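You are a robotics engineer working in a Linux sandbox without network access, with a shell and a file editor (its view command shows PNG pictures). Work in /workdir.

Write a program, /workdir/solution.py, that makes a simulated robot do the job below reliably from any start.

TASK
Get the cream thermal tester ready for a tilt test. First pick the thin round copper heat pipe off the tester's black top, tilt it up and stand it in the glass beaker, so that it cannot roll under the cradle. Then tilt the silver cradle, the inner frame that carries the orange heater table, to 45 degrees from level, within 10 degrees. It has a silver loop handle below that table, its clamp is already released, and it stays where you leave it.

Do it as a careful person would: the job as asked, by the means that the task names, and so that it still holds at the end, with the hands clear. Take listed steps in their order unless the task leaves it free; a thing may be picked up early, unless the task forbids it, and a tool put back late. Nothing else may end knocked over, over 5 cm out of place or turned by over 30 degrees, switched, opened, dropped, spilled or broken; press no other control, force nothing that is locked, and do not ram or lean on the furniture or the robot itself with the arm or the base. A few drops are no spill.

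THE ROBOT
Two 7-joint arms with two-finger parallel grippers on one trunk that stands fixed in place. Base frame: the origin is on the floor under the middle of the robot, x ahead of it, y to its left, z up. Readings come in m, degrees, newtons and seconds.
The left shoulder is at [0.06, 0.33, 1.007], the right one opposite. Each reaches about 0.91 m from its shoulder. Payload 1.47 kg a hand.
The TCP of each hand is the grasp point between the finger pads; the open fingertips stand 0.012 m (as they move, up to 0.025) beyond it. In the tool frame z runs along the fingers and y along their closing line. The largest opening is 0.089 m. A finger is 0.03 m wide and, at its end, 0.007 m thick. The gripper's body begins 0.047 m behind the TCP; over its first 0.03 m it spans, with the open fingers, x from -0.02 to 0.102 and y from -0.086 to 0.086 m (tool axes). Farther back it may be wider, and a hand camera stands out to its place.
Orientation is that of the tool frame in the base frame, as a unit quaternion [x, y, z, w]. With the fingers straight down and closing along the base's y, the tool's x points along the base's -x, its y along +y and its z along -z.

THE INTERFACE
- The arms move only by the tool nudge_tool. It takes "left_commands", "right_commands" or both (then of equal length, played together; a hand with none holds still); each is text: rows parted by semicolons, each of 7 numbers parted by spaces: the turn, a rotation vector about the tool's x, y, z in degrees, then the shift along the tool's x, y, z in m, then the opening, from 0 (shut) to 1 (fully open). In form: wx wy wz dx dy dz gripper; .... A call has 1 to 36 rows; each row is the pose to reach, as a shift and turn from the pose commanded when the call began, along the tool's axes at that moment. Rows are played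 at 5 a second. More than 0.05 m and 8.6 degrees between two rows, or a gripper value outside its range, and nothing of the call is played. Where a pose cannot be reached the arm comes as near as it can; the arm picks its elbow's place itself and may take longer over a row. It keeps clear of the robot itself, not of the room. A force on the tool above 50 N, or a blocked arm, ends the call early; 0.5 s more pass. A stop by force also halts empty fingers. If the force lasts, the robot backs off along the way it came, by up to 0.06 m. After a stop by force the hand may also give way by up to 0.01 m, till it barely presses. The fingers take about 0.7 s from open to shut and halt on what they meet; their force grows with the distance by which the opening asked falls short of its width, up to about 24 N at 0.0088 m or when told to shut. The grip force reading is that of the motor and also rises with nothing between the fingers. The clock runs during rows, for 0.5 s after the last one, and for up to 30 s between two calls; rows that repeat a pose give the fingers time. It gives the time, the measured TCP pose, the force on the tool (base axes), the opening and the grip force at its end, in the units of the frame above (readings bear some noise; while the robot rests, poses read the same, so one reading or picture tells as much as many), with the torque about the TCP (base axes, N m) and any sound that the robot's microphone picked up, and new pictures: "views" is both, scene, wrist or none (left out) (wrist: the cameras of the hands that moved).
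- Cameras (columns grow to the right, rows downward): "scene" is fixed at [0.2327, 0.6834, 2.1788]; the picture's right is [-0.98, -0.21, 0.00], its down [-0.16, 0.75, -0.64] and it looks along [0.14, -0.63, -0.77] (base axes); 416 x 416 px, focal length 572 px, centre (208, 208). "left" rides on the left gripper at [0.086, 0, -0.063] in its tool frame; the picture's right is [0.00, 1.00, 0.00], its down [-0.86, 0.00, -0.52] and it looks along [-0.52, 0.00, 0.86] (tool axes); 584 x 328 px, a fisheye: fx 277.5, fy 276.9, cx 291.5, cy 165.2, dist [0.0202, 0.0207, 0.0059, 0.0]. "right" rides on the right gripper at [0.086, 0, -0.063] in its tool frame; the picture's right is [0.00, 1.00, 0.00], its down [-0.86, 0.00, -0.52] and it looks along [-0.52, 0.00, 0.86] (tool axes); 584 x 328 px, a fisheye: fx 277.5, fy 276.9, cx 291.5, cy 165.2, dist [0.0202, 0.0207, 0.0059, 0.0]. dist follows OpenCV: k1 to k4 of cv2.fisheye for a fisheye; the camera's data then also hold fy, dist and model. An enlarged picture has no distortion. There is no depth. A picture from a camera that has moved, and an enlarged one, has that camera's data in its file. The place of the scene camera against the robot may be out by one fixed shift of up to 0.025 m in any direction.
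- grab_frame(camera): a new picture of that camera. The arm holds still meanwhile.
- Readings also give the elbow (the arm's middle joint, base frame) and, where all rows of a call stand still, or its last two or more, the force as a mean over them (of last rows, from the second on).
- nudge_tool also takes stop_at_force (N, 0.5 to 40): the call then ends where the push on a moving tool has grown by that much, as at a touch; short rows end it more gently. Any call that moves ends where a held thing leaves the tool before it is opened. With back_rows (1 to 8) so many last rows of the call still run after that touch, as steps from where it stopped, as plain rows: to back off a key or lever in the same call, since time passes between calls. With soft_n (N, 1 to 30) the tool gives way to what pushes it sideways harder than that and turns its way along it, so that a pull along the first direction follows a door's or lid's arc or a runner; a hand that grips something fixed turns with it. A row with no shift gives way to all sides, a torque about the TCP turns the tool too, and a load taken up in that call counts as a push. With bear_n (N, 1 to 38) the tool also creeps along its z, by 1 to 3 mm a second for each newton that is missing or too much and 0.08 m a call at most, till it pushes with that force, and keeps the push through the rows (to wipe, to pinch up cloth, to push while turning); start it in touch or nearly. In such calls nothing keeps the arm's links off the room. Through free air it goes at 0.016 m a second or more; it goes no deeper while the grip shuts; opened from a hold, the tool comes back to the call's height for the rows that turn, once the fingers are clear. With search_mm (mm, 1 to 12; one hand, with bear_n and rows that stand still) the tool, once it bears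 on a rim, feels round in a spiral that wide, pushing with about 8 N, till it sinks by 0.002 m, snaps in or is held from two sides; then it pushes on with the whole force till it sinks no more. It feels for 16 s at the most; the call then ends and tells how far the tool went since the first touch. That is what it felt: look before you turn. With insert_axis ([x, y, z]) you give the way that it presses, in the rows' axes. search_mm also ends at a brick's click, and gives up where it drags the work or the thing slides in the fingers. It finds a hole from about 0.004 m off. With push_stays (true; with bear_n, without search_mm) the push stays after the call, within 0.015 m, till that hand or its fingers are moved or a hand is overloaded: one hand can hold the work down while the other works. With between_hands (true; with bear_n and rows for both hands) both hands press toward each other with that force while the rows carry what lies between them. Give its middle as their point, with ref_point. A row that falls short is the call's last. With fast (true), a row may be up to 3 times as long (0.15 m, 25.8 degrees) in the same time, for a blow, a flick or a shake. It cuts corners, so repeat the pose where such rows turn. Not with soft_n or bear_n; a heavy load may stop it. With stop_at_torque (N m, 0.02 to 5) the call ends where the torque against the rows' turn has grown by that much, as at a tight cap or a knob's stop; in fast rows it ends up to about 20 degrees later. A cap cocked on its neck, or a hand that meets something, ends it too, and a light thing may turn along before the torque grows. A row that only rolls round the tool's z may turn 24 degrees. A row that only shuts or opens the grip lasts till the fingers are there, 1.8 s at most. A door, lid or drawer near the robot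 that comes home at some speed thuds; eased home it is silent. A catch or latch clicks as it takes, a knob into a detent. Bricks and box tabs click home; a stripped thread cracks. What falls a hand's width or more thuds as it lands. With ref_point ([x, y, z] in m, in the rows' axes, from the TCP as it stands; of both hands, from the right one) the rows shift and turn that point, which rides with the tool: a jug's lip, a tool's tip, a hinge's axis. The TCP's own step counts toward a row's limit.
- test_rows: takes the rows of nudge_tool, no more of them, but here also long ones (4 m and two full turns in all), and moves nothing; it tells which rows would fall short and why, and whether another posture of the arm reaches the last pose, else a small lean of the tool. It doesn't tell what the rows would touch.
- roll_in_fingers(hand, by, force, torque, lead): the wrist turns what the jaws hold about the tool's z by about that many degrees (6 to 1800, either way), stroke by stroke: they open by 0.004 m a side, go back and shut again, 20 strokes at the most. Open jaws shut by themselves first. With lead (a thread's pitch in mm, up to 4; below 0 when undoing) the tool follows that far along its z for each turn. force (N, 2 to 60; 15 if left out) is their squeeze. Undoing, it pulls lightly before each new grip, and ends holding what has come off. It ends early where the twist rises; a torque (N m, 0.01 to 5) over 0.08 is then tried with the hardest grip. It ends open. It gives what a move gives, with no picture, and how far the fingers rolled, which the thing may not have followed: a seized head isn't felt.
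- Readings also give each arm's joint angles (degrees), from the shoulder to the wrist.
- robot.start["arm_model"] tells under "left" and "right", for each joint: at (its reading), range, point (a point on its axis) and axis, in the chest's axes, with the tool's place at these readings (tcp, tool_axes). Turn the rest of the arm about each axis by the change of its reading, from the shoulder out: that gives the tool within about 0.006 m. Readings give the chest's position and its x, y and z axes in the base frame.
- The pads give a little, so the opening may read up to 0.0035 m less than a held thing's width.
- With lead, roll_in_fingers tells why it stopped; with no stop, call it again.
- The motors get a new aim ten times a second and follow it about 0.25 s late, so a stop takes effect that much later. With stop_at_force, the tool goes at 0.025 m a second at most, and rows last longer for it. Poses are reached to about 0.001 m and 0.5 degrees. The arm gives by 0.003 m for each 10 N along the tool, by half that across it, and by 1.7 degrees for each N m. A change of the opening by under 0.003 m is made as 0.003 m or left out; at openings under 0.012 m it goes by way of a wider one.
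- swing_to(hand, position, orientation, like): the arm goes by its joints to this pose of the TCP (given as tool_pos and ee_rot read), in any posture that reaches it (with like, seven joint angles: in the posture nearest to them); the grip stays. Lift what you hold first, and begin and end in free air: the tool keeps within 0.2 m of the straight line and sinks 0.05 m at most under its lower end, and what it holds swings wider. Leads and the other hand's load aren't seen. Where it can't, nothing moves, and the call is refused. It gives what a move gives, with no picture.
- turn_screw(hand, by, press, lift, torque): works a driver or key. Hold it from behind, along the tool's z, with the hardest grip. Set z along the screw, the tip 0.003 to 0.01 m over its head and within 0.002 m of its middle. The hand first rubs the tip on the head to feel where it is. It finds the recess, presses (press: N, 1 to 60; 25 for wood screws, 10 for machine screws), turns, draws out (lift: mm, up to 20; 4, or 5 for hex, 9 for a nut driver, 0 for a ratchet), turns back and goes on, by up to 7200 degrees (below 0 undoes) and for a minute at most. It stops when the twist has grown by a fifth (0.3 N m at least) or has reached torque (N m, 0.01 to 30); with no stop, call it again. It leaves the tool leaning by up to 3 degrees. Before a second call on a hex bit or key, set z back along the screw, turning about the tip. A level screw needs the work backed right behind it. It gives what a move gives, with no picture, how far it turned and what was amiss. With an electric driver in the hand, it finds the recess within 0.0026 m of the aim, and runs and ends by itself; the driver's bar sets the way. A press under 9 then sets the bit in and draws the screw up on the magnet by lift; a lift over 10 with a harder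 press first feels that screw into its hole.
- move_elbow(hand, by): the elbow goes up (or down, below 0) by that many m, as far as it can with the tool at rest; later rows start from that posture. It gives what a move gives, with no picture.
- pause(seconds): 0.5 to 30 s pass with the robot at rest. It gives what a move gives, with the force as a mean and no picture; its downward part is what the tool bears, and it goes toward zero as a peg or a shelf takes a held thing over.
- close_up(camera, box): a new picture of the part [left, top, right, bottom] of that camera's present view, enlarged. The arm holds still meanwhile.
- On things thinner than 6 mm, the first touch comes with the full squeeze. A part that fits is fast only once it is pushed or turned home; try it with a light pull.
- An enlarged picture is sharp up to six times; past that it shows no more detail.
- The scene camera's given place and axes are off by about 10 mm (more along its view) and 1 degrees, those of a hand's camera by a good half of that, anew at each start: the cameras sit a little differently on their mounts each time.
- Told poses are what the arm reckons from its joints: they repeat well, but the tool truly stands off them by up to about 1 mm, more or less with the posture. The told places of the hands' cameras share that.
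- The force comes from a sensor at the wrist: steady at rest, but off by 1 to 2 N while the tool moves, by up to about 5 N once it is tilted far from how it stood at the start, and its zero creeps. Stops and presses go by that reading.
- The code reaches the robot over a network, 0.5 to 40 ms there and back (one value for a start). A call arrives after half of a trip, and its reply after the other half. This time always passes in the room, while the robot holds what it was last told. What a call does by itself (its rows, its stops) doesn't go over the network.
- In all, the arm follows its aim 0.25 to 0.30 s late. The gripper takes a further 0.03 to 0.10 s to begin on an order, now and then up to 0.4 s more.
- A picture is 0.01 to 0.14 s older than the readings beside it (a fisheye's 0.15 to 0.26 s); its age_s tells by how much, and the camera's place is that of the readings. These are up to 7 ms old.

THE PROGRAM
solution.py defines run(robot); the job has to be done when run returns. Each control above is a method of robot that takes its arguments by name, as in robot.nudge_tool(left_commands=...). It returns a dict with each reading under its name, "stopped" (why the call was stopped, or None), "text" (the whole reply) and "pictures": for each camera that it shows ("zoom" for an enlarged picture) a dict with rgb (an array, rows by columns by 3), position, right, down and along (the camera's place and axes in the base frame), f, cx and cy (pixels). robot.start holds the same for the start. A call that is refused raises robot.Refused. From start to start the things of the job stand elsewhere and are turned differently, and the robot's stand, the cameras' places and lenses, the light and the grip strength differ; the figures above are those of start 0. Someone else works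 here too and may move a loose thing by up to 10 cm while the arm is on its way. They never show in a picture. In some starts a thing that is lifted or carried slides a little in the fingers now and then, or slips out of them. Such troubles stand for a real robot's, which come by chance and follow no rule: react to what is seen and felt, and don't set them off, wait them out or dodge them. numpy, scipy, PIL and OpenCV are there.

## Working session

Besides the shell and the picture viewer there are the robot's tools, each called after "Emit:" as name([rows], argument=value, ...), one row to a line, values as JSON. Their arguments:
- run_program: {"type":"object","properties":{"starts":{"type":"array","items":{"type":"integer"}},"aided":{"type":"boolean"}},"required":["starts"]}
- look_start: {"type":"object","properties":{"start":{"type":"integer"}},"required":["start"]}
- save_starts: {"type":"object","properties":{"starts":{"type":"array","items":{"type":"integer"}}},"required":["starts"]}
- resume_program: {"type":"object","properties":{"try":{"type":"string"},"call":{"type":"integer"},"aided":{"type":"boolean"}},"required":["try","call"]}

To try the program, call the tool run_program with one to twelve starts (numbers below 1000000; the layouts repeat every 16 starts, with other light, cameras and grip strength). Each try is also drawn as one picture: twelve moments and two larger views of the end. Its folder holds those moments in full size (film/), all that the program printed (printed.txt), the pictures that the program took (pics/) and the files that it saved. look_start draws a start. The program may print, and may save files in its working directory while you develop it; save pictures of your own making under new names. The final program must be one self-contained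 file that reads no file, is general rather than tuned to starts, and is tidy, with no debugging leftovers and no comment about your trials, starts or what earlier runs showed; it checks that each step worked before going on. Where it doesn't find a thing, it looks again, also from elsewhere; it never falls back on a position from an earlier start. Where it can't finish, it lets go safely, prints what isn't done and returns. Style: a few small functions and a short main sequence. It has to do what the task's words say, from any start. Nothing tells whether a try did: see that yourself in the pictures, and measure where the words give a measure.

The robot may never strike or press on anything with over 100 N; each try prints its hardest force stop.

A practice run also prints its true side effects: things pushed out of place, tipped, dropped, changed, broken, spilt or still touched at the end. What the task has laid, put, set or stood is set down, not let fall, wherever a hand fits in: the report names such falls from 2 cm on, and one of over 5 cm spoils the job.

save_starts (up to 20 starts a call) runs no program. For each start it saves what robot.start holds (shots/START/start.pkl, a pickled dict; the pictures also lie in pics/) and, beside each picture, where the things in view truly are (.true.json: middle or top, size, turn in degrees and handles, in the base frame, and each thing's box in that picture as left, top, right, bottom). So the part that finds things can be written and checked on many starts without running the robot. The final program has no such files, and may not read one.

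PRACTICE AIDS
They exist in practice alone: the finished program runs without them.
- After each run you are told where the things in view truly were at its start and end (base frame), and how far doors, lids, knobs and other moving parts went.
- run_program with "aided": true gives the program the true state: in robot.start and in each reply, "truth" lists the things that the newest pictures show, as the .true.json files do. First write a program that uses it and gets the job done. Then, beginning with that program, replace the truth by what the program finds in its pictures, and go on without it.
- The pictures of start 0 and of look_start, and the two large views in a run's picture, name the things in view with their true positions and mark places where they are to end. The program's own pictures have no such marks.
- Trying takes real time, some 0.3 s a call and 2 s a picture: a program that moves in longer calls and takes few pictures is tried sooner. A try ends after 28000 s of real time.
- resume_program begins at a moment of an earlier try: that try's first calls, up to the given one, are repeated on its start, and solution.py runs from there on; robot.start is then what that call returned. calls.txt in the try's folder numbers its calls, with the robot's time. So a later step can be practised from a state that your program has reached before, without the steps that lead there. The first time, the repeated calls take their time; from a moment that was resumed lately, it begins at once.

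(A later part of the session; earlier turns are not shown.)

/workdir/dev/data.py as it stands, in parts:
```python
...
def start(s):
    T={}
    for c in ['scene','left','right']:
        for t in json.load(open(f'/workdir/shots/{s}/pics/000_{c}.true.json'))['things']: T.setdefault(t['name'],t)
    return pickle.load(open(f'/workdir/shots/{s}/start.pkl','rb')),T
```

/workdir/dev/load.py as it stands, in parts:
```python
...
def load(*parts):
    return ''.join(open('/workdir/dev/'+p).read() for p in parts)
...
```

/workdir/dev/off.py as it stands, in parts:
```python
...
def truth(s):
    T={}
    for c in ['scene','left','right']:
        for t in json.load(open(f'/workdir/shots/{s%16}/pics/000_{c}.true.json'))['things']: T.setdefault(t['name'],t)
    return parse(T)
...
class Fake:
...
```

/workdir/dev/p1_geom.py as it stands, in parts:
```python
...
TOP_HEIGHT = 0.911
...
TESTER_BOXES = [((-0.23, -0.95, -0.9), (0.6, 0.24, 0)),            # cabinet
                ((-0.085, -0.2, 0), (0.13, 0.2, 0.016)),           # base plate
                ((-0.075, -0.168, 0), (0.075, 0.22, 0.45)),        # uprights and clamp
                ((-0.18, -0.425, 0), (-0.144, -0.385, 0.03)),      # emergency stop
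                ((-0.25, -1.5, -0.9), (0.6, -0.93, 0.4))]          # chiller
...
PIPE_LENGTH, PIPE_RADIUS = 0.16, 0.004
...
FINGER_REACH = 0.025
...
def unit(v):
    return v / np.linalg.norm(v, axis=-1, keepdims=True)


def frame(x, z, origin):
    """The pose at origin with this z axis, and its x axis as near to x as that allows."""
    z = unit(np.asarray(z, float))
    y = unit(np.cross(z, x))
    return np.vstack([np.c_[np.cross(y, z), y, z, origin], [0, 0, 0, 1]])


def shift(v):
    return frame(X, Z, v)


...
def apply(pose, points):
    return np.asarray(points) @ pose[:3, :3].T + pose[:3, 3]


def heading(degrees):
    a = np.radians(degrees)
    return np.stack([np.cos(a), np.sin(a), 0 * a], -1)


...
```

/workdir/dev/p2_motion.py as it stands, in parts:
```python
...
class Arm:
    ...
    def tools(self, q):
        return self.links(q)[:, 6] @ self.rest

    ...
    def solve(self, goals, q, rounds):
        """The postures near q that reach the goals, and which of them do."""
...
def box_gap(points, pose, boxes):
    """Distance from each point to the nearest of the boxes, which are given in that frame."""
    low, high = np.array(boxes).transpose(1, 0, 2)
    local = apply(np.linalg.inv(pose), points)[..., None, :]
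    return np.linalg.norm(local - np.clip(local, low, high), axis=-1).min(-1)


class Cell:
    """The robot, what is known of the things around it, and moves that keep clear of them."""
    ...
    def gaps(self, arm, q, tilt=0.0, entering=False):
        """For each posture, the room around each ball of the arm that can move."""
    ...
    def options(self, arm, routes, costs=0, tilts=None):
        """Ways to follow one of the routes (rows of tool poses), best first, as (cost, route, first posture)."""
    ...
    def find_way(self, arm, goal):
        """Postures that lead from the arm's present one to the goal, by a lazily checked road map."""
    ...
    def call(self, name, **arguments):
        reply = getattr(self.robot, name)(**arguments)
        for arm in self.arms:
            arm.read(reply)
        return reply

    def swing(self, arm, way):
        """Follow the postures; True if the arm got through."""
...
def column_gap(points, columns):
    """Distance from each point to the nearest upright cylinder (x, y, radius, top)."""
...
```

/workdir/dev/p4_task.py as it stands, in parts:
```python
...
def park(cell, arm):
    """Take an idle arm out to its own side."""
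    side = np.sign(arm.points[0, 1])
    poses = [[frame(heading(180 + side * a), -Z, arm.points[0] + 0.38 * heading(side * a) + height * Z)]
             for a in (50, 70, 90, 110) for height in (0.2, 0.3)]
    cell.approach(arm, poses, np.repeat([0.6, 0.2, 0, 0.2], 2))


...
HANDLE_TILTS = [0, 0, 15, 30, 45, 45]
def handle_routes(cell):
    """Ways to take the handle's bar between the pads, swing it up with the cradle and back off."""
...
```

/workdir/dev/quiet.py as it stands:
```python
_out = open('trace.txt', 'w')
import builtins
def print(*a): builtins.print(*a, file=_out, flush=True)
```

Emit:
run_program(starts=[22,33,34,36,37,38,40,41], aided=true)

```text
start 22: the program ran to its end; ended at 47 s after 43 calls; force stops 0; side effects: none; picture: runs/013_start22/film.png
truly, at the start (base frame, m): round heat pipe middle [0.592, -0.166, 0.915], turned -45.0 degrees; glass beaker middle [0.656, -0.529, 0.957], turned -147.0 degrees; tester tilting cradle middle [0.667, 0.171, 1.227], turned to -0.0 degrees (shut 0.0, open 90.0); thermal tester emergency stop middle [0.51, -0.245, 0.934], slid to 0.0 (shut 0.0, open 0.008); thermal tester start button middle [0.51, 0.3, 0.913], slid to -0.0 (shut 0.0, open 0.004); thermal tester stop button middle [0.51, 0.18, 0.913], slid to -0.0 (shut 0.0, open 0.004); tester cold plate ram middle [0.668, 0.161, 1.346], slid to 0.0 (shut 0.0, open 0.093); lid middle [0.715, -0.305, 1.016], turned -145.0 degrees
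truly, at the end (base frame, m): round heat pipe middle [0.669, -0.52, 0.983], turned -150.0 degrees; glass beaker middle [0.657, -0.529, 0.957], turned -147.0 degrees; tester tilting cradle middle [0.667, 0.171, 1.227], turned to -0.0 degrees (shut 0.0, open 90.0); insulating block middle [0.595, -0.65, 0.925], turned -82.0 degrees; lid middle [0.715, -0.305, 1.016], turned -145.0 degrees; grease tub middle [0.715, -0.305, 0.966], turned -145.0 degrees; spacer block middle [0.875, -0.595, 0.924], turned -70.0 degrees; alcohol spray bottle trigger middle [0.777, -0.267, 1.115], turned to -0.0 degrees (shut 0.0, open 20.0); thermal tester emergency stop middle [0.51, -0.245, 0.934], slid to 0.0 (shut 0.0, open 0.008); alcohol spray bottle middle [0.765, -0.235, 1.035], turned 110.0 degrees
truly, parts that move: tester tilting cradle turns from 0 (shut) to 90 (open) degrees: -0 at the start, -0 to -0 on the way, -0 at the end; thermal tester emergency stop slides from 0 (shut) to 8 (open) mm: 0 at the start, 0 to 0 on the way, 0 at the end; thermal tester start button slides from 0 (shut) to 4 (open) mm: -0 at the start, -0 to -0 on the way, -0 at the end; thermal tester stop button slides from 0 (shut) to 4 (open) mm: -0 at the start, -0 to -0 on the way, -0 at the end; tester cold plate ram slides from 0 (shut) to 93 (open) mm: 0 at the start, 0 to 0 on the way, 0 at the end; alcohol spray bottle trigger turns from 0 (shut) to 20 (open) degrees: -0 at the start, -0 to -0 on the way, -0 at the end

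start 33: the program ran to its end; ended at 83 s after 85 calls; force stops 0; side effects: none; picture: runs/013_start33/film.png
truly, at the start (base frame, m): round heat pipe middle [0.627, -0.288, 0.914], turned -98.0 degrees; glass beaker middle [0.494, -0.329, 0.959], turned -103.0 degrees; tester tilting cradle middle [0.667, 0.171, 1.227], turned to -0.0 degrees (shut 0.0, open 90.0); tester cold plate ram middle [0.668, 0.161, 1.346], slid to 0.0 (shut 0.0, open 0.093); thermal tester start button middle [0.51, 0.3, 0.913], slid to -0.0 (shut 0.0, open 0.004); thermal tester stop button middle [0.51, 0.18, 0.913], slid to -0.0 (shut 0.0, open 0.004)
truly, at the end (base frame, m): round heat pipe middle [0.503, -0.342, 0.986], turned -46.0 degrees; glass beaker middle [0.495, -0.33, 0.959], turned -103.0 degrees; tester tilting cradle middle [0.667, 0.171, 1.227], turned to -0.0 degrees (shut 0.0, open 90.0); thermal tester emergency stop middle [0.51, -0.245, 0.934], slid to 0.0 (shut 0.0, open 0.008); lid middle [0.715, -0.305, 1.016], turned -145.0 degrees; grease tub middle [0.715, -0.305, 0.966], turned -145.0 degrees; alcohol spray bottle trigger middle [0.776, -0.267, 1.115], turned to -0.0 degrees (shut 0.0, open 20.0); alcohol spray bottle middle [0.765, -0.235, 1.035], turned 110.0 degrees; insulating block middle [0.595, -0.65, 0.925], turned -82.0 degrees
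truly, parts that move: tester tilting cradle turns from 0 (shut) to 90 (open) degrees: -0 at the start, -0 to -0 on the way, -0 at the end; tester cold plate ram slides from 0 (shut) to 93 (open) mm: 0 at the start, 0 to 0 on the way, 0 at the end; thermal tester start button slides from 0 (shut) to 4 (open) mm: -0 at the start, -0 to -0 on the way, -0 at the end; thermal tester stop button slides from 0 (shut) to 4 (open) mm: -0 at the start, -0 to -0 on the way, -0 at the end; thermal tester emergency stop slides from 0 (shut) to 8 (open) mm: 0 at the start, 0 to 0 on the way, 0 at the end; alcohol spray bottle trigger turns from 0 (shut) to 20 (open) degrees: -0 at the start, -0 to -0 on the way, -0 at the end; tester computer flap turns from 0 (shut) to 100 (open) degrees: 0 at the start, 0 to 0 on the way, 0 at the end

start 34: the program ran to its end; ended at 49 s after 46 calls; force stops 0; side effects: none; picture: runs/013_start34/film.png
truly, at the start (base frame, m): round heat pipe middle [0.46, -0.63, 0.914], turned 142.0 degrees; glass beaker middle [0.381, -0.502, 0.957], turned 178.0 degrees; tester tilting cradle middle [0.592, -0.351, 1.227], turned to -0.0 degrees (shut 0.0, open 90.0); tester cold plate ram middle [0.586, -0.358, 1.346], slid to 0.0 (shut 0.0, open 0.093)
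truly, at the end (base frame, m): round heat pipe middle [0.394, -0.496, 0.984], turned 28.0 degrees; glass beaker middle [0.382, -0.502, 0.957], turned 178.0 degrees; tester tilting cradle middle [0.592, -0.351, 1.227], turned to -0.0 degrees (shut 0.0, open 90.0); alcohol spray bottle middle [0.375, -0.707, 1.035], turned 65.0 degrees; lid middle [0.29, -0.721, 1.016], turned 170.0 degrees; thermal tester emergency stop middle [0.187, -0.534, 0.934], slid to 0.0 (shut 0.0, open 0.008); thermal tester stop button middle [0.488, -0.233, 0.913], slid to -0.0 (shut 0.0, open 0.004); tester cold plate ram middle [0.586, -0.358, 1.346], slid to 0.0 (shut 0.0, open 0.093)
truly, parts that move: tester tilting cradle turns from 0 (shut) to 90 (open) degrees: -0 at the start, -0 to -0 on the way, -0 at the end; tester cold plate ram slides from 0 (shut) to 93 (open) mm: 0 at the start, 0 to 0 on the way, 0 at the end; thermal tester emergency stop slides from 0 (shut) to 8 (open) mm: 0 at the start, 0 to 0 on the way, 0 at the end; alcohol spray bottle trigger turns from 0 (shut) to 20 (open) degrees: -0 at the start, -0 to -0 on the way, -0 at the end; thermal tester stop button slides from 0 (shut) to 4 (open) mm: -0 at the start, -0 to -0 on the way, -0 at the end; tester keyboard drawer slides from 0 (shut) to 270 (open) mm: 0 at the start, 0 to 0 on the way, 0 at the end; thermal tester start button slides from 0 (shut) to 4 (open) mm: -0 at the start, -0 to -0 on the way, -0 at the end

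start 36: the program ran to its end; ended at 46 s after 47 calls; force stops 0; side effects: round pipe was dropped, not set down; picture: runs/013_start36/film.png
truly, at the start (base frame, m): round heat pipe middle [0.473, 0.031, 0.916], turned -48.0 degrees; glass beaker middle [0.557, -0.436, 0.957], turned -118.0 degrees; tester tilting cradle middle [0.617, 0.171, 1.227], turned to -0.0 degrees (shut 0.0, open 90.0); thermal tester emergency stop middle [0.46, -0.245, 0.934], slid to 0.0 (shut 0.0, open 0.008); thermal tester start button middle [0.46, 0.3, 0.913], slid to -0.0 (shut 0.0, open 0.004); tester cold plate ram middle [0.618, 0.161, 1.346], slid to 0.0 (shut 0.0, open 0.093); thermal tester stop button middle [0.46, 0.18, 0.913], slid to -0.0 (shut 0.0, open 0.004); lid middle [0.665, -0.305, 1.016], turned -145.0 degrees; alcohol spray bottle trigger middle [0.727, -0.267, 1.115], turned to -0.0 degrees (shut 0.0, open 20.0); grease tub middle [0.665, -0.305, 0.966], turned -145.0 degrees
truly, at the end (base frame, m): round heat pipe middle [0.603, -0.293, 0.914], turned -97.0 degrees; glass beaker middle [0.556, -0.44, 0.957], turned -118.0 degrees; tester tilting cradle middle [0.617, 0.171, 1.227], turned to -0.0 degrees (shut 0.0, open 90.0); lid middle [0.665, -0.305, 1.016], turned -145.0 degrees; alcohol spray bottle trigger middle [0.727, -0.267, 1.115], turned to -0.0 degrees (shut 0.0, open 20.0); grease tub middle [0.665, -0.305, 0.966], turned -145.0 degrees; alcohol spray bottle middle [0.715, -0.235, 1.035], turned 110.0 degrees; insulating block middle [0.545, -0.65, 0.925], turned -82.0 degrees; thermal tester emergency stop middle [0.46, -0.245, 0.934], slid to 0.0 (shut 0.0, open 0.008); spacer block middle [0.825, -0.595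, 0.924], turned -70.0 degrees
truly, parts that move: tester tilting cradle turns from 0 (shut) to 90 (open) degrees: -0 at the start, -0 to -0 on the way, -0 at the end; thermal tester emergency stop slides from 0 (shut) to 8 (open) mm: 0 at the start, 0 to 0 on the way, 0 at the end; thermal tester start button slides from 0 (shut) to 4 (open) mm: -0 at the start, -0 to -0 on the way, -0 at the end; tester cold plate ram slides from 0 (shut) to 93 (open) mm: 0 at the start, 0 to 0 on the way, 0 at the end; thermal tester stop button slides from 0 (shut) to 4 (open) mm: -0 at the start, -0 to -0 on the way, -0 at the end; alcohol spray bottle trigger turns from 0 (shut) to 20 (open) degrees: -0 at the start, -0 to -0 on the way, -0 at the end

start 37: the program ran to its end; ended at 47 s after 46 calls; force stops 0; side effects: none; picture: runs/013_start37/film.png
truly, at the start (base frame, m): round heat pipe middle [0.513, -0.331, 0.916], turned -7.0 degrees; glass beaker middle [0.467, -0.108, 0.959], turned -123.0 degrees; tester tilting cradle middle [0.617, 0.171, 1.227], turned to -0.0 degrees (shut 0.0, open 90.0); tester cold plate ram middle [0.618, 0.161, 1.346], slid to 0.0 (shut 0.0, open 0.093); thermal tester start button middle [0.46, 0.3, 0.913], slid to -0.0 (shut 0.0, open 0.004); thermal tester emergency stop middle [0.46, -0.245, 0.934], slid to 0.0 (shut 0.0, open 0.008); thermal tester stop button middle [0.46, 0.18, 0.913], slid to -0.0 (shut 0.0, open 0.004); lid middle [0.665, -0.305, 1.016], turned -145.0 degrees; alcohol spray bottle trigger middle [0.727, -0.267, 1.115], turned to -0.0 degrees (shut 0.0, open 20.0); grease tub middle [0.665, -0.305, 0.966], turned -145.0 degrees
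truly, at the end (base frame, m): round heat pipe middle [0.473, -0.123, 0.986], turned 118.0 degrees; glass beaker middle [0.468, -0.108, 0.959], turned -123.0 degrees; tester tilting cradle middle [0.617, 0.171, 1.227], turned to -0.0 degrees (shut 0.0, open 90.0); thermal tester emergency stop middle [0.46, -0.245, 0.934], slid to 0.0 (shut 0.0, open 0.008); thermal tester stop button middle [0.46, 0.18, 0.913], slid to -0.0 (shut 0.0, open 0.004); alcohol spray bottle middle [0.715, -0.235, 1.035], turned 110.0 degrees; lid middle [0.665, -0.305, 1.016], turned -145.0 degrees; grease tub middle [0.665, -0.305, 0.966], turned -145.0 degrees; alcohol spray bottle trigger middle [0.727, -0.267, 1.115], turned to -0.0 degrees (shut 0.0, open 20.0); thermal tester start button middle [0.46, 0.3, 0.913], slid to -0.0 (shut 0.0, open 0.004); tester cold plate ram middle [0.618, 0.161, 1.346], slid to 0.0 (shut 0.0, open 0.093)
truly, parts that move: tester tilting cradle turns from 0 (shut) to 90 (open) degrees: -0 at the start, -0 to -0 on the way, -0 at the end; tester cold plate ram slides from 0 (shut) to 93 (open) mm: 0 at the start, 0 to 0 on the way, 0 at the end; thermal tester start button slides from 0 (shut) to 4 (open) mm: -0 at the start, -0 to -0 on the way, -0 at the end; thermal tester emergency stop slides from 0 (shut) to 8 (open) mm: 0 at the start, 0 to 0 on the way, 0 at the end; thermal tester stop button slides from 0 (shut) to 4 (open) mm: -0 at the start, -0 to -0 on the way, -0 at the end; alcohol spray bottle trigger turns from 0 (shut) to 20 (open) degrees: -0 at the start, -0 to -0 on the way, -0 at the end

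start 38: the program ran to its end; ended at 45 s after 43 calls; force stops 0; side effects: none; picture: runs/013_start38/film.png
truly, at the start (base frame, m): round heat pipe middle [0.592, -0.166, 0.915], turned -45.0 degrees; glass beaker middle [0.656, -0.529, 0.957], turned -147.0 degrees; tester tilting cradle middle [0.667, 0.171, 1.227], turned to -0.0 degrees (shut 0.0, open 90.0); tester cold plate ram middle [0.668, 0.161, 1.346], slid to 0.0 (shut 0.0, open 0.093); thermal tester start button middle [0.51, 0.3, 0.913], slid to -0.0 (shut 0.0, open 0.004); thermal tester emergency stop middle [0.51, -0.245, 0.934], slid to 0.0 (shut 0.0, open 0.008); thermal tester stop button middle [0.51, 0.18, 0.913], slid to -0.0 (shut 0.0, open 0.004); lid middle [0.715, -0.305, 1.016], turned -145.0 degrees
truly, at the end (base frame, m): round heat pipe middle [0.669, -0.521, 0.983], turned -147.0 degrees; glass beaker middle [0.657, -0.529, 0.957], turned -147.0 degrees; tester tilting cradle middle [0.667, 0.171, 1.227], turned to -0.0 degrees (shut 0.0, open 90.0); insulating block middle [0.595, -0.65, 0.925], turned -82.0 degrees; lid middle [0.715, -0.305, 1.016], turned -145.0 degrees; grease tub middle [0.715, -0.305, 0.966], turned -145.0 degrees; spacer block middle [0.875, -0.595, 0.924], turned -70.0 degrees; alcohol spray bottle trigger middle [0.777, -0.267, 1.115], turned to -0.0 degrees (shut 0.0, open 20.0); thermal tester emergency stop middle [0.51, -0.245, 0.934], slid to 0.0 (shut 0.0, open 0.008); alcohol spray bottle middle [0.765, -0.235, 1.035], turned 110.0 degrees
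truly, parts that move: tester tilting cradle turns from 0 (shut) to 90 (open) degrees: -0 at the start, -0 to -0 on the way, -0 at the end; tester cold plate ram slides from 0 (shut) to 93 (open) mm: 0 at the start, 0 to 0 on the way, 0 at the end; thermal tester start button slides from 0 (shut) to 4 (open) mm: -0 at the start, -0 to -0 on the way, -0 at the end; thermal tester emergency stop slides from 0 (shut) to 8 (open) mm: 0 at the start, 0 to 0 on the way, 0 at the end; thermal tester stop button slides from 0 (shut) to 4 (open) mm: -0 at the start, -0 to -0 on the way, -0 at the end; alcohol spray bottle trigger turns from 0 (shut) to 20 (open) degrees: -0 at the start, -0 to -0 on the way, -0 at the end

start 40: the program ran to its end; ended at 63 s after 62 calls; force stops 0; side effects: none; picture: runs/013_start40/film.png
truly, at the start (base frame, m): round heat pipe middle [0.373, -0.564, 0.914], turned -36.0 degrees; glass beaker middle [0.093, -0.643, 0.959], turned -3.0 degrees; tester tilting cradle middle [0.522, -0.351, 1.227], turned to -0.0 degrees (shut 0.0, open 90.0); tester cold plate ram middle [0.516, -0.358, 1.346], slid to 0.0 (shut 0.0, open 0.093)
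truly, at the end (base frame, m): round heat pipe middle [0.087, -0.657, 0.986], turned -134.0 degrees; glass beaker middle [0.093, -0.643, 0.959], turned -3.0 degrees; tester tilting cradle middle [0.522, -0.351, 1.227], turned to -0.0 degrees (shut 0.0, open 90.0); lid middle [0.219, -0.721, 1.016], turned 170.0 degrees; thermal tester emergency stop middle [0.117, -0.534, 0.934], slid to 0.0 (shut 0.0, open 0.008); grease tub middle [0.219, -0.721, 0.966], turned 170.0 degrees; alcohol spray bottle trigger middle [0.29, -0.738, 1.115], turned to -0.0 degrees (shut 0.0, open 20.0); alcohol spray bottle middle [0.304, -0.707, 1.035], turned 65.0 degrees; insulating block middle [-0.109, -0.88, 0.925], turned -127.0 degrees
truly, parts that move: tester tilting cradle turns from 0 (shut) to 90 (open) degrees: -0 at the start, -0 to -0 on the way, -0 at the end; tester cold plate ram slides from 0 (shut) to 93 (open) mm: 0 at the start, 0 to 0 on the way, 0 at the end; alcohol spray bottle trigger turns from 0 (shut) to 20 (open) degrees: -0 at the start, -0 to -0 on the way, -0 at the end; thermal tester emergency stop slides from 0 (shut) to 8 (open) mm: 0 at the start, 0 to 0 on the way, 0 at the end; thermal tester stop button slides from 0 (shut) to 4 (open) mm: -0 at the start, -0 to -0 on the way, -0 at the end; thermal tester start button slides from 0 (shut) to 4 (open) mm: -0 at the start, -0 to -0 on the way, -0 at the end

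start 41: the program ran to its end; ended at 69 s after 68 calls; force stops 0; side effects: none; picture: runs/013_start41/film.png
truly, at the start (base frame, m): round heat pipe middle [0.468, -0.111, 0.916], turned -108.0 degrees; glass beaker middle [0.673, -0.151, 0.957], turned 53.0 degrees; tester tilting cradle middle [0.617, 0.121, 1.227], turned to -0.0 degrees (shut 0.0, open 90.0); thermal tester emergency stop middle [0.46, -0.295, 0.934], slid to 0.0 (shut 0.0, open 0.008); thermal tester start button middle [0.46, 0.25, 0.913], slid to -0.0 (shut 0.0, open 0.004); tester cold plate ram middle [0.618, 0.111, 1.346], slid to 0.0 (shut 0.0, open 0.093); thermal tester stop button middle [0.46, 0.13, 0.913], slid to -0.0 (shut 0.0, open 0.004); lid middle [0.665, -0.355, 1.016], turned -145.0 degrees; alcohol spray bottle trigger middle [0.727, -0.317, 1.115], turned to -0.0 degrees (shut 0.0, open 20.0); grease tub middle [0.665, -0.355, 0.966], turned -145.0 degrees
truly, at the end (base frame, m): round heat pipe middle [0.688, -0.143, 0.984], turned 17.0 degrees; glass beaker middle [0.674, -0.151, 0.957], turned 53.0 degrees; tester tilting cradle middle [0.617, 0.121, 1.227], turned to -0.0 degrees (shut 0.0, open 90.0); alcohol spray bottle middle [0.715, -0.285, 1.035], turned 110.0 degrees; alcohol spray bottle trigger middle [0.727, -0.317, 1.115], turned to -0.0 degrees (shut 0.0, open 20.0); lid middle [0.665, -0.355, 1.016], turned -145.0 degrees; grease tub middle [0.665, -0.355, 0.966], turned -145.0 degrees; thermal tester emergency stop middle [0.46, -0.295, 0.934], slid to 0.0 (shut 0.0, open 0.008); thermal tester stop button middle [0.46, 0.13, 0.913], slid to -0.0 (shut 0.0, open 0.004); tester cold plate ram middle [0.618, 0.111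, 1.346], slid to 0.0 (shut 0.0, open 0.093)
truly, parts that move: tester tilting cradle turns from 0 (shut) to 90 (open) degrees: -0 at the start, -0 to -0 on the way, -0 at the end; thermal tester emergency stop slides from 0 (shut) to 8 (open) mm: 0 at the start, 0 to 0 on the way, 0 at the end; thermal tester start button slides from 0 (shut) to 4 (open) mm: -0 at the start, -0 to -0 on the way, -0 at the end; tester cold plate ram slides from 0 (shut) to 93 (open) mm: 0 at the start, 0 to 0 on the way, 0 at the end; thermal tester stop button slides from 0 (shut) to 4 (open) mm: -0 at the start, -0 to -0 on the way, -0 at the end; alcohol spray bottle trigger turns from 0 (shut) to 20 (open) degrees: -0 at the start, -0 to -0 on the way, -0 at the end
```

```bash
cd /workdir/runs; for d in 013*; do echo == $d; grep -v "force on the tool changed" $d/trace.txt | cut -c1-100; done
```

```text
== 013_start22
closed lean 0 [-50.3  -0.4  22. ] tilt 1 open 0.0076 27.9 z 0.937 t 24.0
  lift [-50.3   0.5  21.3] tilt 1 open 0.0076 28.2 z 0.956 t 25.0
  lift [-50.    0.2  21.9] tilt 1 open 0.0076 28.0 z 0.996 t 26.4
  lift [-51.1  -0.1  21.5] tilt 1 open 0.0076 27.7 z 1.056 t 28.3
  carry [-51.   -0.1  21.8] tilt 29 open 0.0076 28.4 z 1.082 t 30.3
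  carry [-50.7   0.8  21.3] tilt 56 open 0.0076 27.6 z 1.165 t 31.6
  carry [-51.    0.5  21.9] tilt 73 open 0.0076 28.2 z 1.168 t 33.6
  insert [-50.9   0.2  22.3] tilt 73 open 0.0076 27.6 z 1.129 t 36.6
  insert [-51.3  -0.   22.4] tilt 73 open 0.0076 28.1 z 1.092 t 38.8
  insert [-50.8  -0.6  21.9] tilt 73 open 0.0076 27.7 z 1.059 t 40.9
  bottom [-50.6  -0.3  21.9] tilt 73 open 0.0076 28.1 z 1.047 t 43.6
== 013_start33
  MOVED  nudge_tool round heat pipe [0.627, -0.288, 0.914] -> [0.586, -0.335, 0.914] -98.0 -97.0 tcp
  MOVED  nudge_tool round heat pipe [0.585, -0.335, 0.914] -> [0.579, -0.342, 0.914] -97.0 -97.0 tcp
closed lean 7 [-59.8   0.2  31.9] tilt 5 open 0.0081 27.9 z 0.938 t 36.8
  stop  nudge_tool stopped in row 2 (right hand): the held thing left the tool; the commanded pose i
  lift [-56.7   1.3  50.5] tilt 0 open 0.0 23.4 z 0.957 t 37.8
closed lean 7 [-59.7  -0.5  32.2] tilt 5 open 0.0081 27.7 z 0.938 t 48.9
  stop  nudge_tool stopped in row 2 (right hand): the held thing left the tool; the commanded pose i
  lift [-57.2  -0.3  50.4] tilt 45 open 0.0 22.4 z 0.957 t 49.8
closed lean 7 [-61.3  -0.4  31.5] tilt 45 open 0.0075 27.8 z 0.938 t 61.1
  lift [-61.2  -0.4  32.1] tilt 45 open 0.0075 27.7 z 0.958 t 62.0
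  lift [-62.2  -0.5  32. ] tilt 46 open 0.0075 27.4 z 0.996 t 63.6
  lift [-62.    0.6  31.5] tilt 45 open 0.0075 27.6 z 1.056 t 65.4
  carry [-61.6  -0.5  31.9] tilt 50 open 0.0075 27.3 z 1.095 t 67.8
  carry [-61.1  -0.1  31.8] tilt 65 open 0.0075 28.1 z 1.17 t 69.0
  carry [-61.5   0.4  31.8] tilt 66 open 0.0075 28.2 z 1.152 t 70.3
  carry [-61.1   0.3  32.2] tilt 78 open 0.0075 27.5 z 1.184 t 71.6
  insert [-61.8   0.4  31.8] tilt 78 open 0.0075 27.6 z 1.146 t 73.7
  insert [-61.8  -0.3  32.2] tilt 78 open 0.0075 27.9 z 1.109 t 75.9
  insert [-61.6   0.2  32.1] tilt 78 open 0.0075 28.0 z 1.074 t 77.9
  bottom [-61.8  -0.   32.1] tilt 77 open 0.0075 27.5 z 1.062 t 80.7
== 013_start34
closed lean 7 [58.8 -0.3 30.2] tilt 1 open 0.0076 27.3 z 0.936 t 27.9
  lift [59.  -0.3 30.4] tilt 1 open 0.0076 28.1 z 0.955 t 28.9
  lift [59.   0.1 29.7] tilt 1 open 0.0076 28.0 z 0.996 t 30.2
  lift [59.6 -0.3 29.9] tilt 1 open 0.0076 27.2 z 1.056 t 31.8
  carry [59.3  0.1 29.3] tilt 16 open 0.0076 28.2 z 1.19 t 33.9
  carry [59.  -0.3 30.9] tilt 45 open 0.0076 27.5 z 1.16 t 35.3
  carry [59.  -0.1 30.2] tilt 80 open 0.0076 27.3 z 1.186 t 36.8
  insert [58.9 -0.3 30.1] tilt 80 open 0.0076 28.7 z 1.146 t 39.0
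  insert [59.  -0.3 30.1] tilt 80 open 0.0076 27.8 z 1.107 t 41.3
  insert [59.1  0.3 30.7] tilt 80 open 0.0076 28.1 z 1.073 t 43.2
  bottom [58.4  0.1 30.1] tilt 80 open 0.0076 27.4 z 1.059 t 46.2
== 013_start36
closed lean 14 [-59.7   0.3  39.8] tilt 0 open 0.0076 28.5 z 0.94 t 27.1
  lift [-59.9   0.3  40.2] tilt 0 open 0.0076 28.0 z 0.958 t 28.1
  lift [-60.    0.7  40.1] tilt 1 open 0.0076 27.8 z 0.998 t 29.5
  lift [-60.1   0.1  39.6] tilt 0 open 0.0076 27.7 z 1.056 t 31.2
  carry [-59.5   0.6  41.9] tilt 14 open 0.0076 28.0 z 1.046 t 33.3
  carry [-59.1   1.2  44.9] tilt 24 open 0.0076 27.7 z 1.092 t 34.6
  carry [-58.6   0.6  47.8] tilt 41 open 0.0076 27.7 z 1.18 t 36.0
  carry [-57.9   0.2  46.5] tilt 78 open 0.0076 28.2 z 1.185 t 37.4
  insert [-57.5   0.4  47.5] tilt 77 open 0.0076 28.1 z 1.158 t 39.6
  insert [-58.9   0.5  46.7] tilt 77 open 0.0076 28.1 z 1.158 t 40.7
  insert [-58.8  -0.3  46.1] tilt 76 open 0.0076 27.8 z 1.157 t 41.8
  bottom [-58.9  -0.4  46. ] tilt 76 open 0.0076 28.0 z 1.157 t 43.0
   heard thud
== 013_start37
closed lean 0 [-49.3  -0.3  21.2] tilt 1 open 0.0076 27.9 z 0.937 t 25.3
  lift [-49.   -0.6  21.3] tilt 1 open 0.0076 28.2 z 0.956 t 26.3
  lift [-49.8   0.   21.6] tilt 2 open 0.0076 28.4 z 0.996 t 27.7
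  lift [-49.5  -0.3  22.3] tilt 2 open 0.0076 28.2 z 1.057 t 29.6
  carry [-49.7  -0.1  21.9] tilt 26 open 0.0076 27.8 z 1.068 t 31.4
  carry [-49.5  -0.3  21.5] tilt 48 open 0.0076 28.0 z 1.113 t 32.7
  carry [-49.8  -0.5  21.6] tilt 62 open 0.0076 28.4 z 1.137 t 33.8
  carry [-50.1  -0.   20.9] tilt 74 open 0.0076 28.0 z 1.169 t 35.0
  insert [-49.9  -0.2  21. ] tilt 74 open 0.0076 27.8 z 1.13 t 37.2
  insert [-49.8  -0.   21.2] tilt 74 open 0.0076 28.0 z 1.093 t 39.4
  insert [-50.3  -0.4  22. ] tilt 73 open 0.0076 27.8 z 1.06 t 41.4
  bottom [-49.9  -0.4  21.4] tilt 74 open 0.0076 27.8 z 1.048 t 44.0
== 013_start38
closed lean 0 [-49.9   0.1  21.7] tilt 1 open 0.0078 28.6 z 0.937 t 24.1
  lift [-49.9   0.7  22.1] tilt 1 open 0.0078 27.8 z 0.955 t 25.0
  lift [-49.9  -0.3  21.3] tilt 1 open 0.0078 28.2 z 0.996 t 26.4
  lift [-49.8  -0.1  21.2] tilt 1 open 0.0078 28.4 z 1.056 t 27.9
  carry [-49.5  -0.5  22.3] tilt 29 open 0.0078 27.9 z 1.082 t 30.6
  carry [-49.8  -0.1  21.7] tilt 56 open 0.0078 28.1 z 1.165 t 31.8
  carry [-49.8  -0.8  21.5] tilt 73 open 0.0078 28.6 z 1.168 t 32.9
  insert [-50.4  -0.3  21.9] tilt 73 open 0.0078 28.0 z 1.129 t 35.0
  insert [-50.   -0.1  22.2] tilt 73 open 0.0078 27.6 z 1.091 t 37.2
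  insert [-50.3   0.   21.5] tilt 73 open 0.0078 27.9 z 1.058 t 39.1
  bottom [-50.6  -0.4  22.5] tilt 72 open 0.0078 27.9 z 1.046 t 42.0
== 013_start40
  MOVED  nudge_tool round heat pipe [0.373, -0.564, 0.914] -> [0.428, -0.596, 0.914] -36.0 -36.0 tcp
  MOVED  nudge_tool round heat pipe [0.428, -0.596, 0.914] -> [0.449, -0.608, 0.914] -36.0 -36.0 tcp
closed lean 7 [-60.1  -0.6  30.2] tilt 1 open 0.0076 27.9 z 0.937 t 41.1
  lift [-60.1   0.3  30.9] tilt 3 open 0.0079 27.6 z 0.956 t 42.1
  lift [-60.3  -0.5  31. ] tilt 3 open 0.0079 27.8 z 0.995 t 43.4
  lift [-59.5  -0.7  31.4] tilt 3 open 0.0079 28.1 z 1.056 t 45.2
  carry [-60.2   0.3  31.3] tilt 35 open 0.0079 27.8 z 1.306 t 47.7
  carry [-60.1   0.2  30.8] tilt 46 open 0.0079 27.8 z 1.27 t 48.9
  carry [-59.9  -0.3  31.1] tilt 61 open 0.0079 28.0 z 1.24 t 50.1
  carry [-60.   -0.4  31.8] tilt 73 open 0.0076 27.5 z 1.182 t 51.3
  insert [-59.4  -0.3  32.3] tilt 73 open 0.0076 28.0 z 1.144 t 53.4
  insert [-60.2   0.2  32.6] tilt 74 open 0.0076 28.3 z 1.106 t 55.6
  insert [-60.3  -0.6  32.8] tilt 73 open 0.0076 27.5 z 1.072 t 57.6
  bottom [-60.6  -0.3  32.4] tilt 73 open 0.0076 27.6 z 1.062 t 60.3
== 013_start41
closed lean 0 [-49.2   0.8  19.7] tilt 0 open 0.0075 20.3 z 0.936 t 29.7
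  lift [-49.4   0.4  20.3] tilt 0 open 0.0075 20.6 z 0.955 t 30.7
  lift [-48.6   0.7  19.6] tilt 0 open 0.0075 20.9 z 0.996 t 32.1
  stop  nudge_tool stopped in row 6 (right hand): the held thing left the tool; the commanded pose i
   heard thud
  lift [-47.2   1.  141.5] tilt 0 open 0.0 17.3 z 1.057 t 33.9
closed lean 0 [-50.7   0.6  19.5] tilt 1 open 0.0075 20.8 z 0.936 t 45.4
  lift [-50.4   0.4  19.4] tilt 1 open 0.0075 20.9 z 0.954 t 46.4
  lift [-50.3   1.1  19.6] tilt 1 open 0.0075 20.5 z 0.998 t 47.9
  lift [-49.8   0.8  18.7] tilt 1 open 0.0075 20.7 z 1.057 t 49.5
  carry [-50.3   0.1  19.1] tilt 17 open 0.0075 21.0 z 1.095 t 51.1
  carry [-50.5  -1.3  18.2] tilt 47 open 0.0075 21.2 z 1.215 t 52.5
  carry [-49.6  -1.9  20. ] tilt 55 open 0.0075 20.8 z 1.2 t 53.9
  carry [-49.1  -1.5  19.9] tilt 64 open 0.0075 20.6 z 1.184 t 55.2
  carry [-47.2  -0.9  20.5] tilt 73 open 0.0075 20.9 z 1.167 t 56.6
  insert [-48.   -1.4  21.1] tilt 73 open 0.0075 20.7 z 1.128 t 58.8
  insert [-48.6  -1.   20.7] tilt 73 open 0.0075 20.6 z 1.091 t 61.0
  insert [-47.9  -1.2  20.7] tilt 73 open 0.0075 21.2 z 1.058 t 63.0
  bottom [-47.9  -1.4  20.8] tilt 73 open 0.0075 20.8 z 1.044 t 66.0
```

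```bash
cd /workdir/dev; cat > off2.py <<'E'
from off import *
def routes0(pipe,stubs=(0.03,0.02,0.042)):
    R=[];C=[]
    for (near,far),stub,cs in product((pipe,pipe[::-1]),stubs,(-1,1)):
        along=unit(far-near); g=frame(cs*along,-Z,near+stub*along-PIPE_RADIUS*Z)@shift(-FINGER_REACH*Z)
        R.append([g@shift(-b*Z) for b in (0.12,0.06,0.003)]); C.append(0.8*(cs>0)+40*abs(0.03-stub))
    return np.array(R),np.array(C)
def best_gap(cell,arm,pipe):
    o=cell.options(arm,*routes0(pipe)); best=-1
    for c,r,q in o[:60]:
        g=1
        for p in r:
            q=arm.solve(p[None],q.reshape(1,7),10)[0]; G=cell.gaps(arm,q)[0]; nb=(arm.link[:len(arm.body)]>1).sum(); G[nb:nb+2]=1; g=min(g,G.min())
        best=max(best,g)
    return round(best*1000)
if __name__=='__main__':
  rng=np.random.default_rng(1)
  for s in range(16):
    cell=Cell(Fake(s)); cell.tester,pipe,cell.beaker,cell.clutter=truth(s); L,R=cell.arms; cell.clutter[1,2]=0.05
    park(cell,L); out=[]
    while len(out)<10:
        p=pipe+rng.uniform(0.05,0.1)*heading(rng.uniform(0,360)); pts=np.linspace(*p,17); loc=apply(np.linalg.inv(cell.tester),pts)
        if loc[:,0].min()<-0.21 or min(box_gap(pts,cell.tester,TESTER_BOXES[1:]).min(),column_gap(pts,cell.clutter).min(),column_gap(pts,[(*cell.beaker[:2],0.036,1)]).min())<0.008: continue
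        out.append(best_gap(cell,R,p))
    print(s,apply(np.linalg.inv(cell.tester),pipe)[:,:2].ravel(),'orig',best_gap(cell,R,pipe),out)
E
python off2.py
```

```text
0 [-0.025 -0.263 -0.125 -0.387] orig 36 [-1000, 11, 36, 36, 23, 28, 36, 36, 6, 22]
1 [-0.034 -0.369 -0.056 -0.527] orig -1000 [35, 35, 27, 35, 35, 13, 35, 20, 35, 34]
2 [ 0.178 -0.27   0.02  -0.29 ] orig -1000 [18, -1000, -1000, 21, 8, -1000, 14, -1000, -1000, -1000]
3 [-0.056 -0.216 -0.148 -0.348] orig 36 [36, 36, 36, 36, 36, 36, 36, 32, 36, 36]
4 [-0.203 -0.07  -0.095 -0.188] orig -1000 [34, -1000, 37, -1000, 37, -1000, 37, 37, 21, -1000]
5 [-0.188 -0.481 -0.03  -0.501] orig 32 [37, 37, 37, 37, 34, 37, 37, 37, 37, 37]
6 [-0.137 -0.269 -0.023 -0.383] orig 36 [36, 36, 29, 36, 25, 19, 36, 36, 36, 36]
7 [-0.194 -0.213 -0.144 -0.061] orig 37 [-1000, 37, 34, -1000, -1000, 23, 37, -1000, 37, -1000]
8 [-0.039 -0.258  0.119 -0.233] orig 17 [24, 35, 35, -1000, -1000, -1000, 16, 6, 35, -1000]
9 [-0.129 -0.145 -0.179 -0.297] orig 37 [29, 37, 37, 37, 36, 37, 37, 37, 37, 37]
10 [ 0.004 -0.256 -0.146 -0.198] orig -1000 [34, 36, 36, 31, 36, 33, 31, 26, 16, 36]
11 [-0.157 -0.213 -0.149 -0.053] orig 18 [-1000, -1000, 35, -1000, 27, -1000, -1000, -1000, -1000, 7]
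12 [-0.083 -0.453 -0.219 -0.537] orig 37 [37, 23, 34, 37, 37, 34, 24, 37, 37, 22]
13 [-0.204 -0.214 -0.058 -0.28 ] orig 37 [37, 37, 26, 37, -1000, 37, 37, 25, 37, 37]
14 [-0.075 -0.207 -0.223 -0.269] orig 37 [37, 37, 37, 37, 37, 37, 37, 37, 37, 37]
15 [-0.187 -0.044 -0.109 -0.184] orig -1000 [31, -1000, 19, 37, -1000, 17, -1000, 37, -1000, -1000]
```

```bash
cd /workdir/runs; tail -22 011_start32/calls.txt | cut -c1-260; echo; tail -16 011_start35/calls.txt | cut -c1-200; python - <<'E'
import pickle
L=pickle.load(open('011_start32/log.pkl','rb'))
print({k:v for k,v in L[-1]['state'].items() if 'left' in k})
E
```

```text
35 46.3 s swing_to
36 48.1 s swing_to
37 48.2 s grab_frame
38 48.2 s grab_frame
39 48.2 s close_up
40 53.4 s nudge_tool
41 56.1 s nudge_tool
42 56.1 s grab_frame
43 58.5 s nudge_tool
44 59.7 s nudge_tool
45 59.7 s grab_frame
46 61.3 s swing_to
47 61.3 s grab_frame
48 63.1 s swing_to
49 64.5 s swing_to
50 65.9 s swing_to
51 67.2 s swing_to
52 69.9 s swing_to
53 71.1 s swing_to
54 72.3 s swing_to
55 73.6 s swing_to
56 74.8 s swing_to

54 66.3 s swing_to
55 70.2 s swing_to
56 71.5 s swing_to
57 72.9 s swing_to
58 74.5 s swing_to
59 75.8 s swing_to
60 75.8 s grab_frame
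61 79.2 s nudge_tool
62 80.8 s nudge_tool
63 80.8 s grab_frame
64 83.3 s nudge_tool
65 85.9 s nudge_tool
66 88.4 s nudge_tool
67 90.6 s nudge_tool
68 91.9 s nudge_tool
69 92.0 s grab_frame
{'left_tool_pos': [0.1899, 0.6867, 1.2068], 'left_ee_rot': [-0.574, 0.819, -0.001, -0.001], 'left_ft_force': [0.2, -0.2, 0.1], 'left_torque': [0.02, 0.04, -0.01], 'left_opening': 0.0355, 'left_gripper_force': 0.1, 'left_joint angles': [-152.5, -31.0, 52.8, 88.6, 25.7, 109.6, 155.2], 'left_elbow': [0.1893, 0.31, 1.275]}
```

View /workdir/runs/011_start32/film.png

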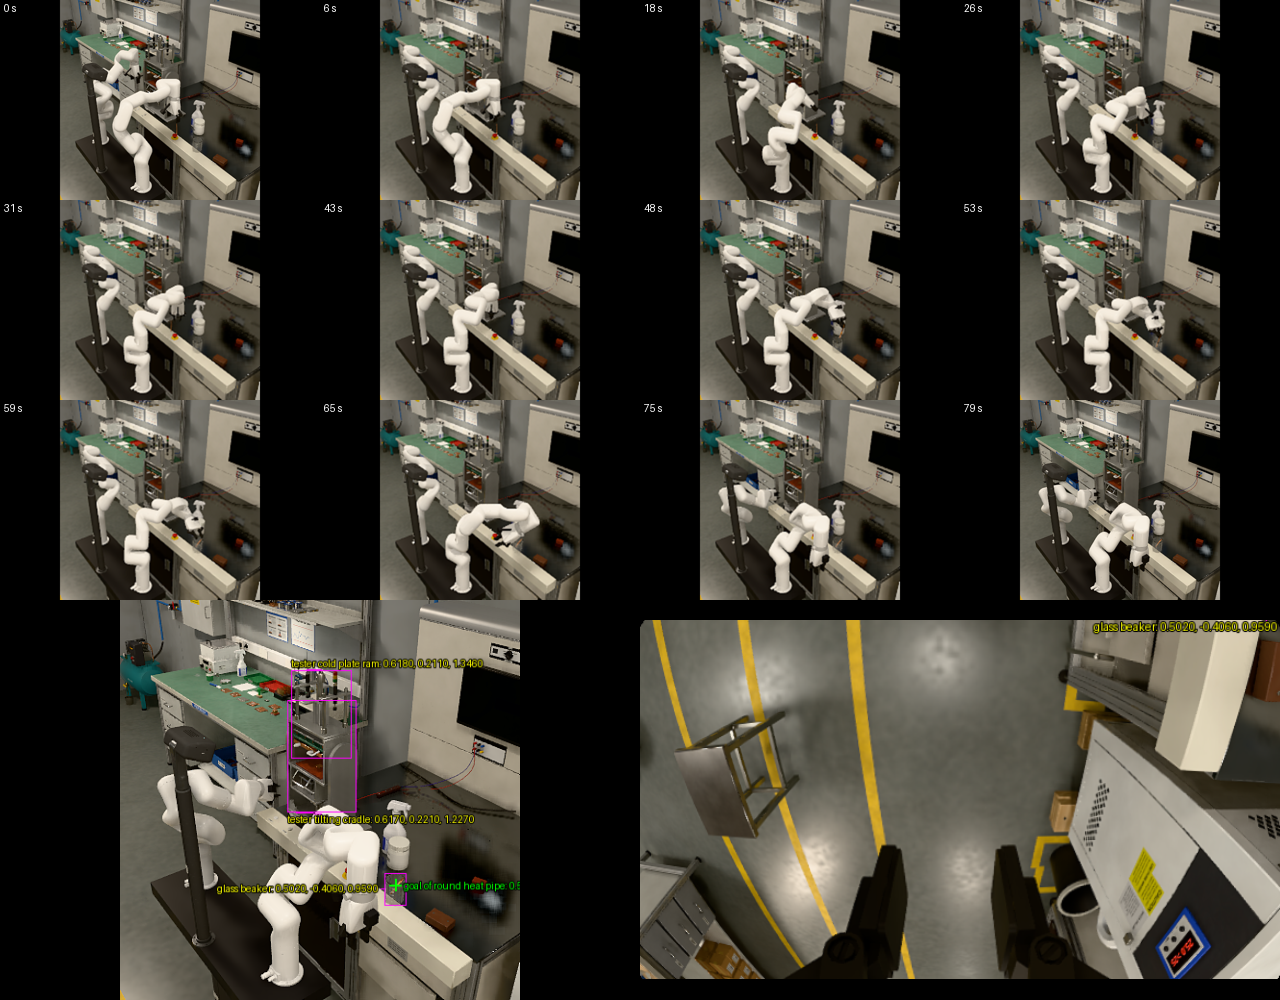

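```bash
cd /workdir/dev; cat > ex7.py <<'E'
import pickle
np.set_printoptions(suppress=True, linewidth=200, precision=3)
def run(robot):
    st = pickle.load(open('/workdir/shots/0/start.pkl','rb'))
    class W: pass
    s = dict(robot.start); s.setdefault('arm_model', st['arm_model']); s.setdefault('chest axes', st['chest axes']); s.setdefault('chest position', st['chest position'])
    w = W(); w.start = s; cell = Cell(w); cell.robot = robot; L, R = cell.arms
    print(np.degrees(L.q), L.tool, s['left_elbow'], np.degrees(L.low), np.degrees(L.high)); print(cell.gaps(L, L.q)); print(L.tools(L.q))
    for j in range(7):
        for d in (0.3, -0.3):
            q0 = L.q.copy(); q = q0.copy(); q[j] += d
            try:
                t = L.tools(q)[0]; r = cell.call('swing_to', hand='left', position=t[:3, 3].tolist(), like=np.degrees(q).tolist(), orientation=Rotation.from_matrix(t[:3, :3]).as_quat().tolist())
                print(j, d, 'ok', np.degrees(L.q - q), cell.swing(L, q0[None]))
            except robot.Refused as e: print(j, d, e)
E
cat p1_geom.py p2_motion.py p4_task.py quiet.py ex7.py > ../solution.py
```

```text
(no output)
```

Emit:
resume_program(try="011_start32", call=56)

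```text
start 32: the program ran to its end; ended at 104 s after 27 calls; force stops 1, the hardest at 50 N; side effects: none; picture: runs/014_start32/film.png
truly, at the start (base frame, m): round heat pipe middle [0.547, -0.115, 0.915], turned -129.0 degrees; glass beaker middle [0.502, -0.405, 0.959], turned -62.0 degrees; tester tilting cradle middle [0.617, 0.221, 1.227], turned to -0.0 degrees (shut 0.0, open 90.0); tester cold plate ram middle [0.618, 0.211, 1.346], slid to 0.0 (shut 0.0, open 0.093); thermal tester start button middle [0.46, 0.35, 0.913], slid to -0.0 (shut 0.0, open 0.004); thermal tester stop button middle [0.46, 0.23, 0.913], slid to -0.0 (shut 0.0, open 0.004); thermal tester emergency stop middle [0.46, -0.195, 0.934], slid to 0.0 (shut 0.0, open 0.008); lid middle [0.665, -0.255, 1.016], turned -145.0 degrees; alcohol spray bottle trigger middle [0.727, -0.217, 1.115], turned to -0.0 degrees (shut 0.0, open 20.0); grease tub middle [0.665, -0.255, 0.966], turned -145.0 degrees
truly, at the end (base frame, m): round heat pipe middle [0.498, -0.421, 0.986], turned -107.0 degrees; glass beaker middle [0.502, -0.406, 0.959], turned -62.0 degrees; tester tilting cradle middle [0.617, 0.221, 1.227], turned to -0.0 degrees (shut 0.0, open 90.0); thermal tester start button middle [0.46, 0.35, 0.913], slid to -0.0 (shut 0.0, open 0.004); thermal tester stop button middle [0.46, 0.23, 0.913], slid to -0.0 (shut 0.0, open 0.004); tester cold plate ram middle [0.618, 0.211, 1.346], slid to 0.0 (shut 0.0, open 0.093)
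truly, parts that move: tester tilting cradle turns from 0 (shut) to 90 (open) degrees: -0 at the start, -0 to -0 on the way, -0 at the end; tester cold plate ram slides from 0 (shut) to 93 (open) mm: 0 at the start, 0 to 0 on the way, 0 at the end; thermal tester start button slides from 0 (shut) to 4 (open) mm: -0 at the start, -0 to 1 on the way, -0 at the end; thermal tester stop button slides from 0 (shut) to 4 (open) mm: -0 at the start, -0 to -0 on the way, -0 at the end; thermal tester emergency stop slides from 0 (shut) to 8 (open) mm: 0 at the start, 0 to 0 on the way, 0 at the end; alcohol spray bottle trigger turns from 0 (shut) to 20 (open) degrees: -0 at the start, -0 to -0 on the way, -0 at the end
```

```bash
cd /workdir/runs; cat $(ls -d 01[4-9]* | tail -1)/trace.txt | cut -c1-250
```

```text
[-36.1 -42.1  47.  165.8  39.9  -9.4 108. ] [[-0.52   0.272  0.81   0.48 ]
 [ 0.801  0.485  0.351  0.379]
 [-0.297  0.831 -0.47   1.04 ]
 [ 0.     0.     0.     1.   ]] [-0.0549, 0.199, 1.2478] [-171.562 -112.562 -171.562    0.438 -171.562  -91.562 -171.562] [171.562 114.562 171.562 177.562 171.562 174.562 171.562]
[[0.196 0.166 0.14  0.114 0.099 0.138 0.039 0.08  0.183 0.229 0.225 0.271 0.313 0.096 0.13  0.167 0.349 0.336 0.325 0.311 0.316 0.274 0.283 0.265 0.256 0.234 0.224 0.211 0.185 0.235 0.235 0.28 ]]
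[[[-0.518  0.272  0.811  0.48 ]
  [ 0.802  0.484  0.35   0.379]
  [-0.297  0.832 -0.469  1.04 ]
  [ 0.     0.     0.     1.   ]]]
0 0.3 ok [ 0.311  0.1    0.     0.1    1.    -0.2   -0.9  ] True
0 -0.3 ok [ 0.289  0.3   -0.2   -0.1    1.     0.    -1.1  ] True
1 0.3 ok [ 0.4   -0.589 -0.2   -0.3    0.3    0.5    0.   ] True
1 -0.3 ok [ 0.2    0.389  0.2   -0.1    1.5   -0.4   -1.5  ] True
2 0.3 ok [-0.6   -0.7    0.611  0.1   -1.1    0.4    1.6  ] True
2 -0.3 ok [ 0.7    0.3   -0.111 -0.2    2.4   -0.6   -2.   ] True
3 0.3 it found no way there; nothing moved
3 -0.3 ok [-0.8   -0.6   -0.4    6.589 -0.1    1.5    0.4  ] True
4 0.3 ok [ 0.2    0.2    0.3   -0.6    3.911 -0.2   -3.5  ] True
4 -0.3 ok [ 0.7    1.1    1.4   -1.2    9.789 -0.5   -8.4  ] True
5 0.3 ok [ 0.4    0.3   -0.2    0.2   -0.3   -0.789  0.4  ] True
5 -0.3 ok [ 0.3   -0.4   -0.8    0.3   -1.2    0.589  0.8  ] True
6 0.3 ok [-0.5   -0.7    0.     0.3   -1.9    0.7    1.711] True
6 -0.3 ok [ 0.    -0.8   -1.3    1.5   -8.    -0.1    6.989] True
```

```bash
cd /workdir/dev; cat > ex7.py <<'E'
import pickle
np.set_printoptions(suppress=True, linewidth=200, precision=3)
def run(robot):
    st = pickle.load(open('/workdir/shots/0/start.pkl','rb'))
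    class W: pass
    s = dict(robot.start); s.setdefault('arm_model', st['arm_model']); s.setdefault('chest axes', st['chest axes']); s.setdefault('chest position', st['chest position'])
    w = W(); w.start = s; cell = Cell(w); cell.robot = robot; L, R = cell.arms
    cell.tester = frame(X, Z, (0.622, 0.21, TOP_HEIGHT)); cell.avoid_handle = False
    ro, co = handle_routes(cell)
    for k in range(5):
        c, r, q = cell.options(L, ro, co, HANDLE_TILTS)[k]; way = cell.find_way(L, q)
        print('from', np.degrees(L.q).round(), 'goal', np.degrees(q).round(), len(way))
        for wq in way:
            z = L.tools(np.linspace(L.q, wq, 9))[:, :3, 3]; sag = min(z[0, 2], z[-1, 2]) - z[:, 2].min()
            ok = cell.swing(L, wq[None]); print('  ', np.degrees(wq).round(), 'sag', sag.round(3), 'gap', cell.gaps(L, np.linspace(L.q, wq, 9)).min().round(3), ok)
            if not ok: break
        else: break
E
cat p1_geom.py p2_motion.py p4_task.py quiet.py ex7.py > ../solution.py
```

```text
(no output)
```

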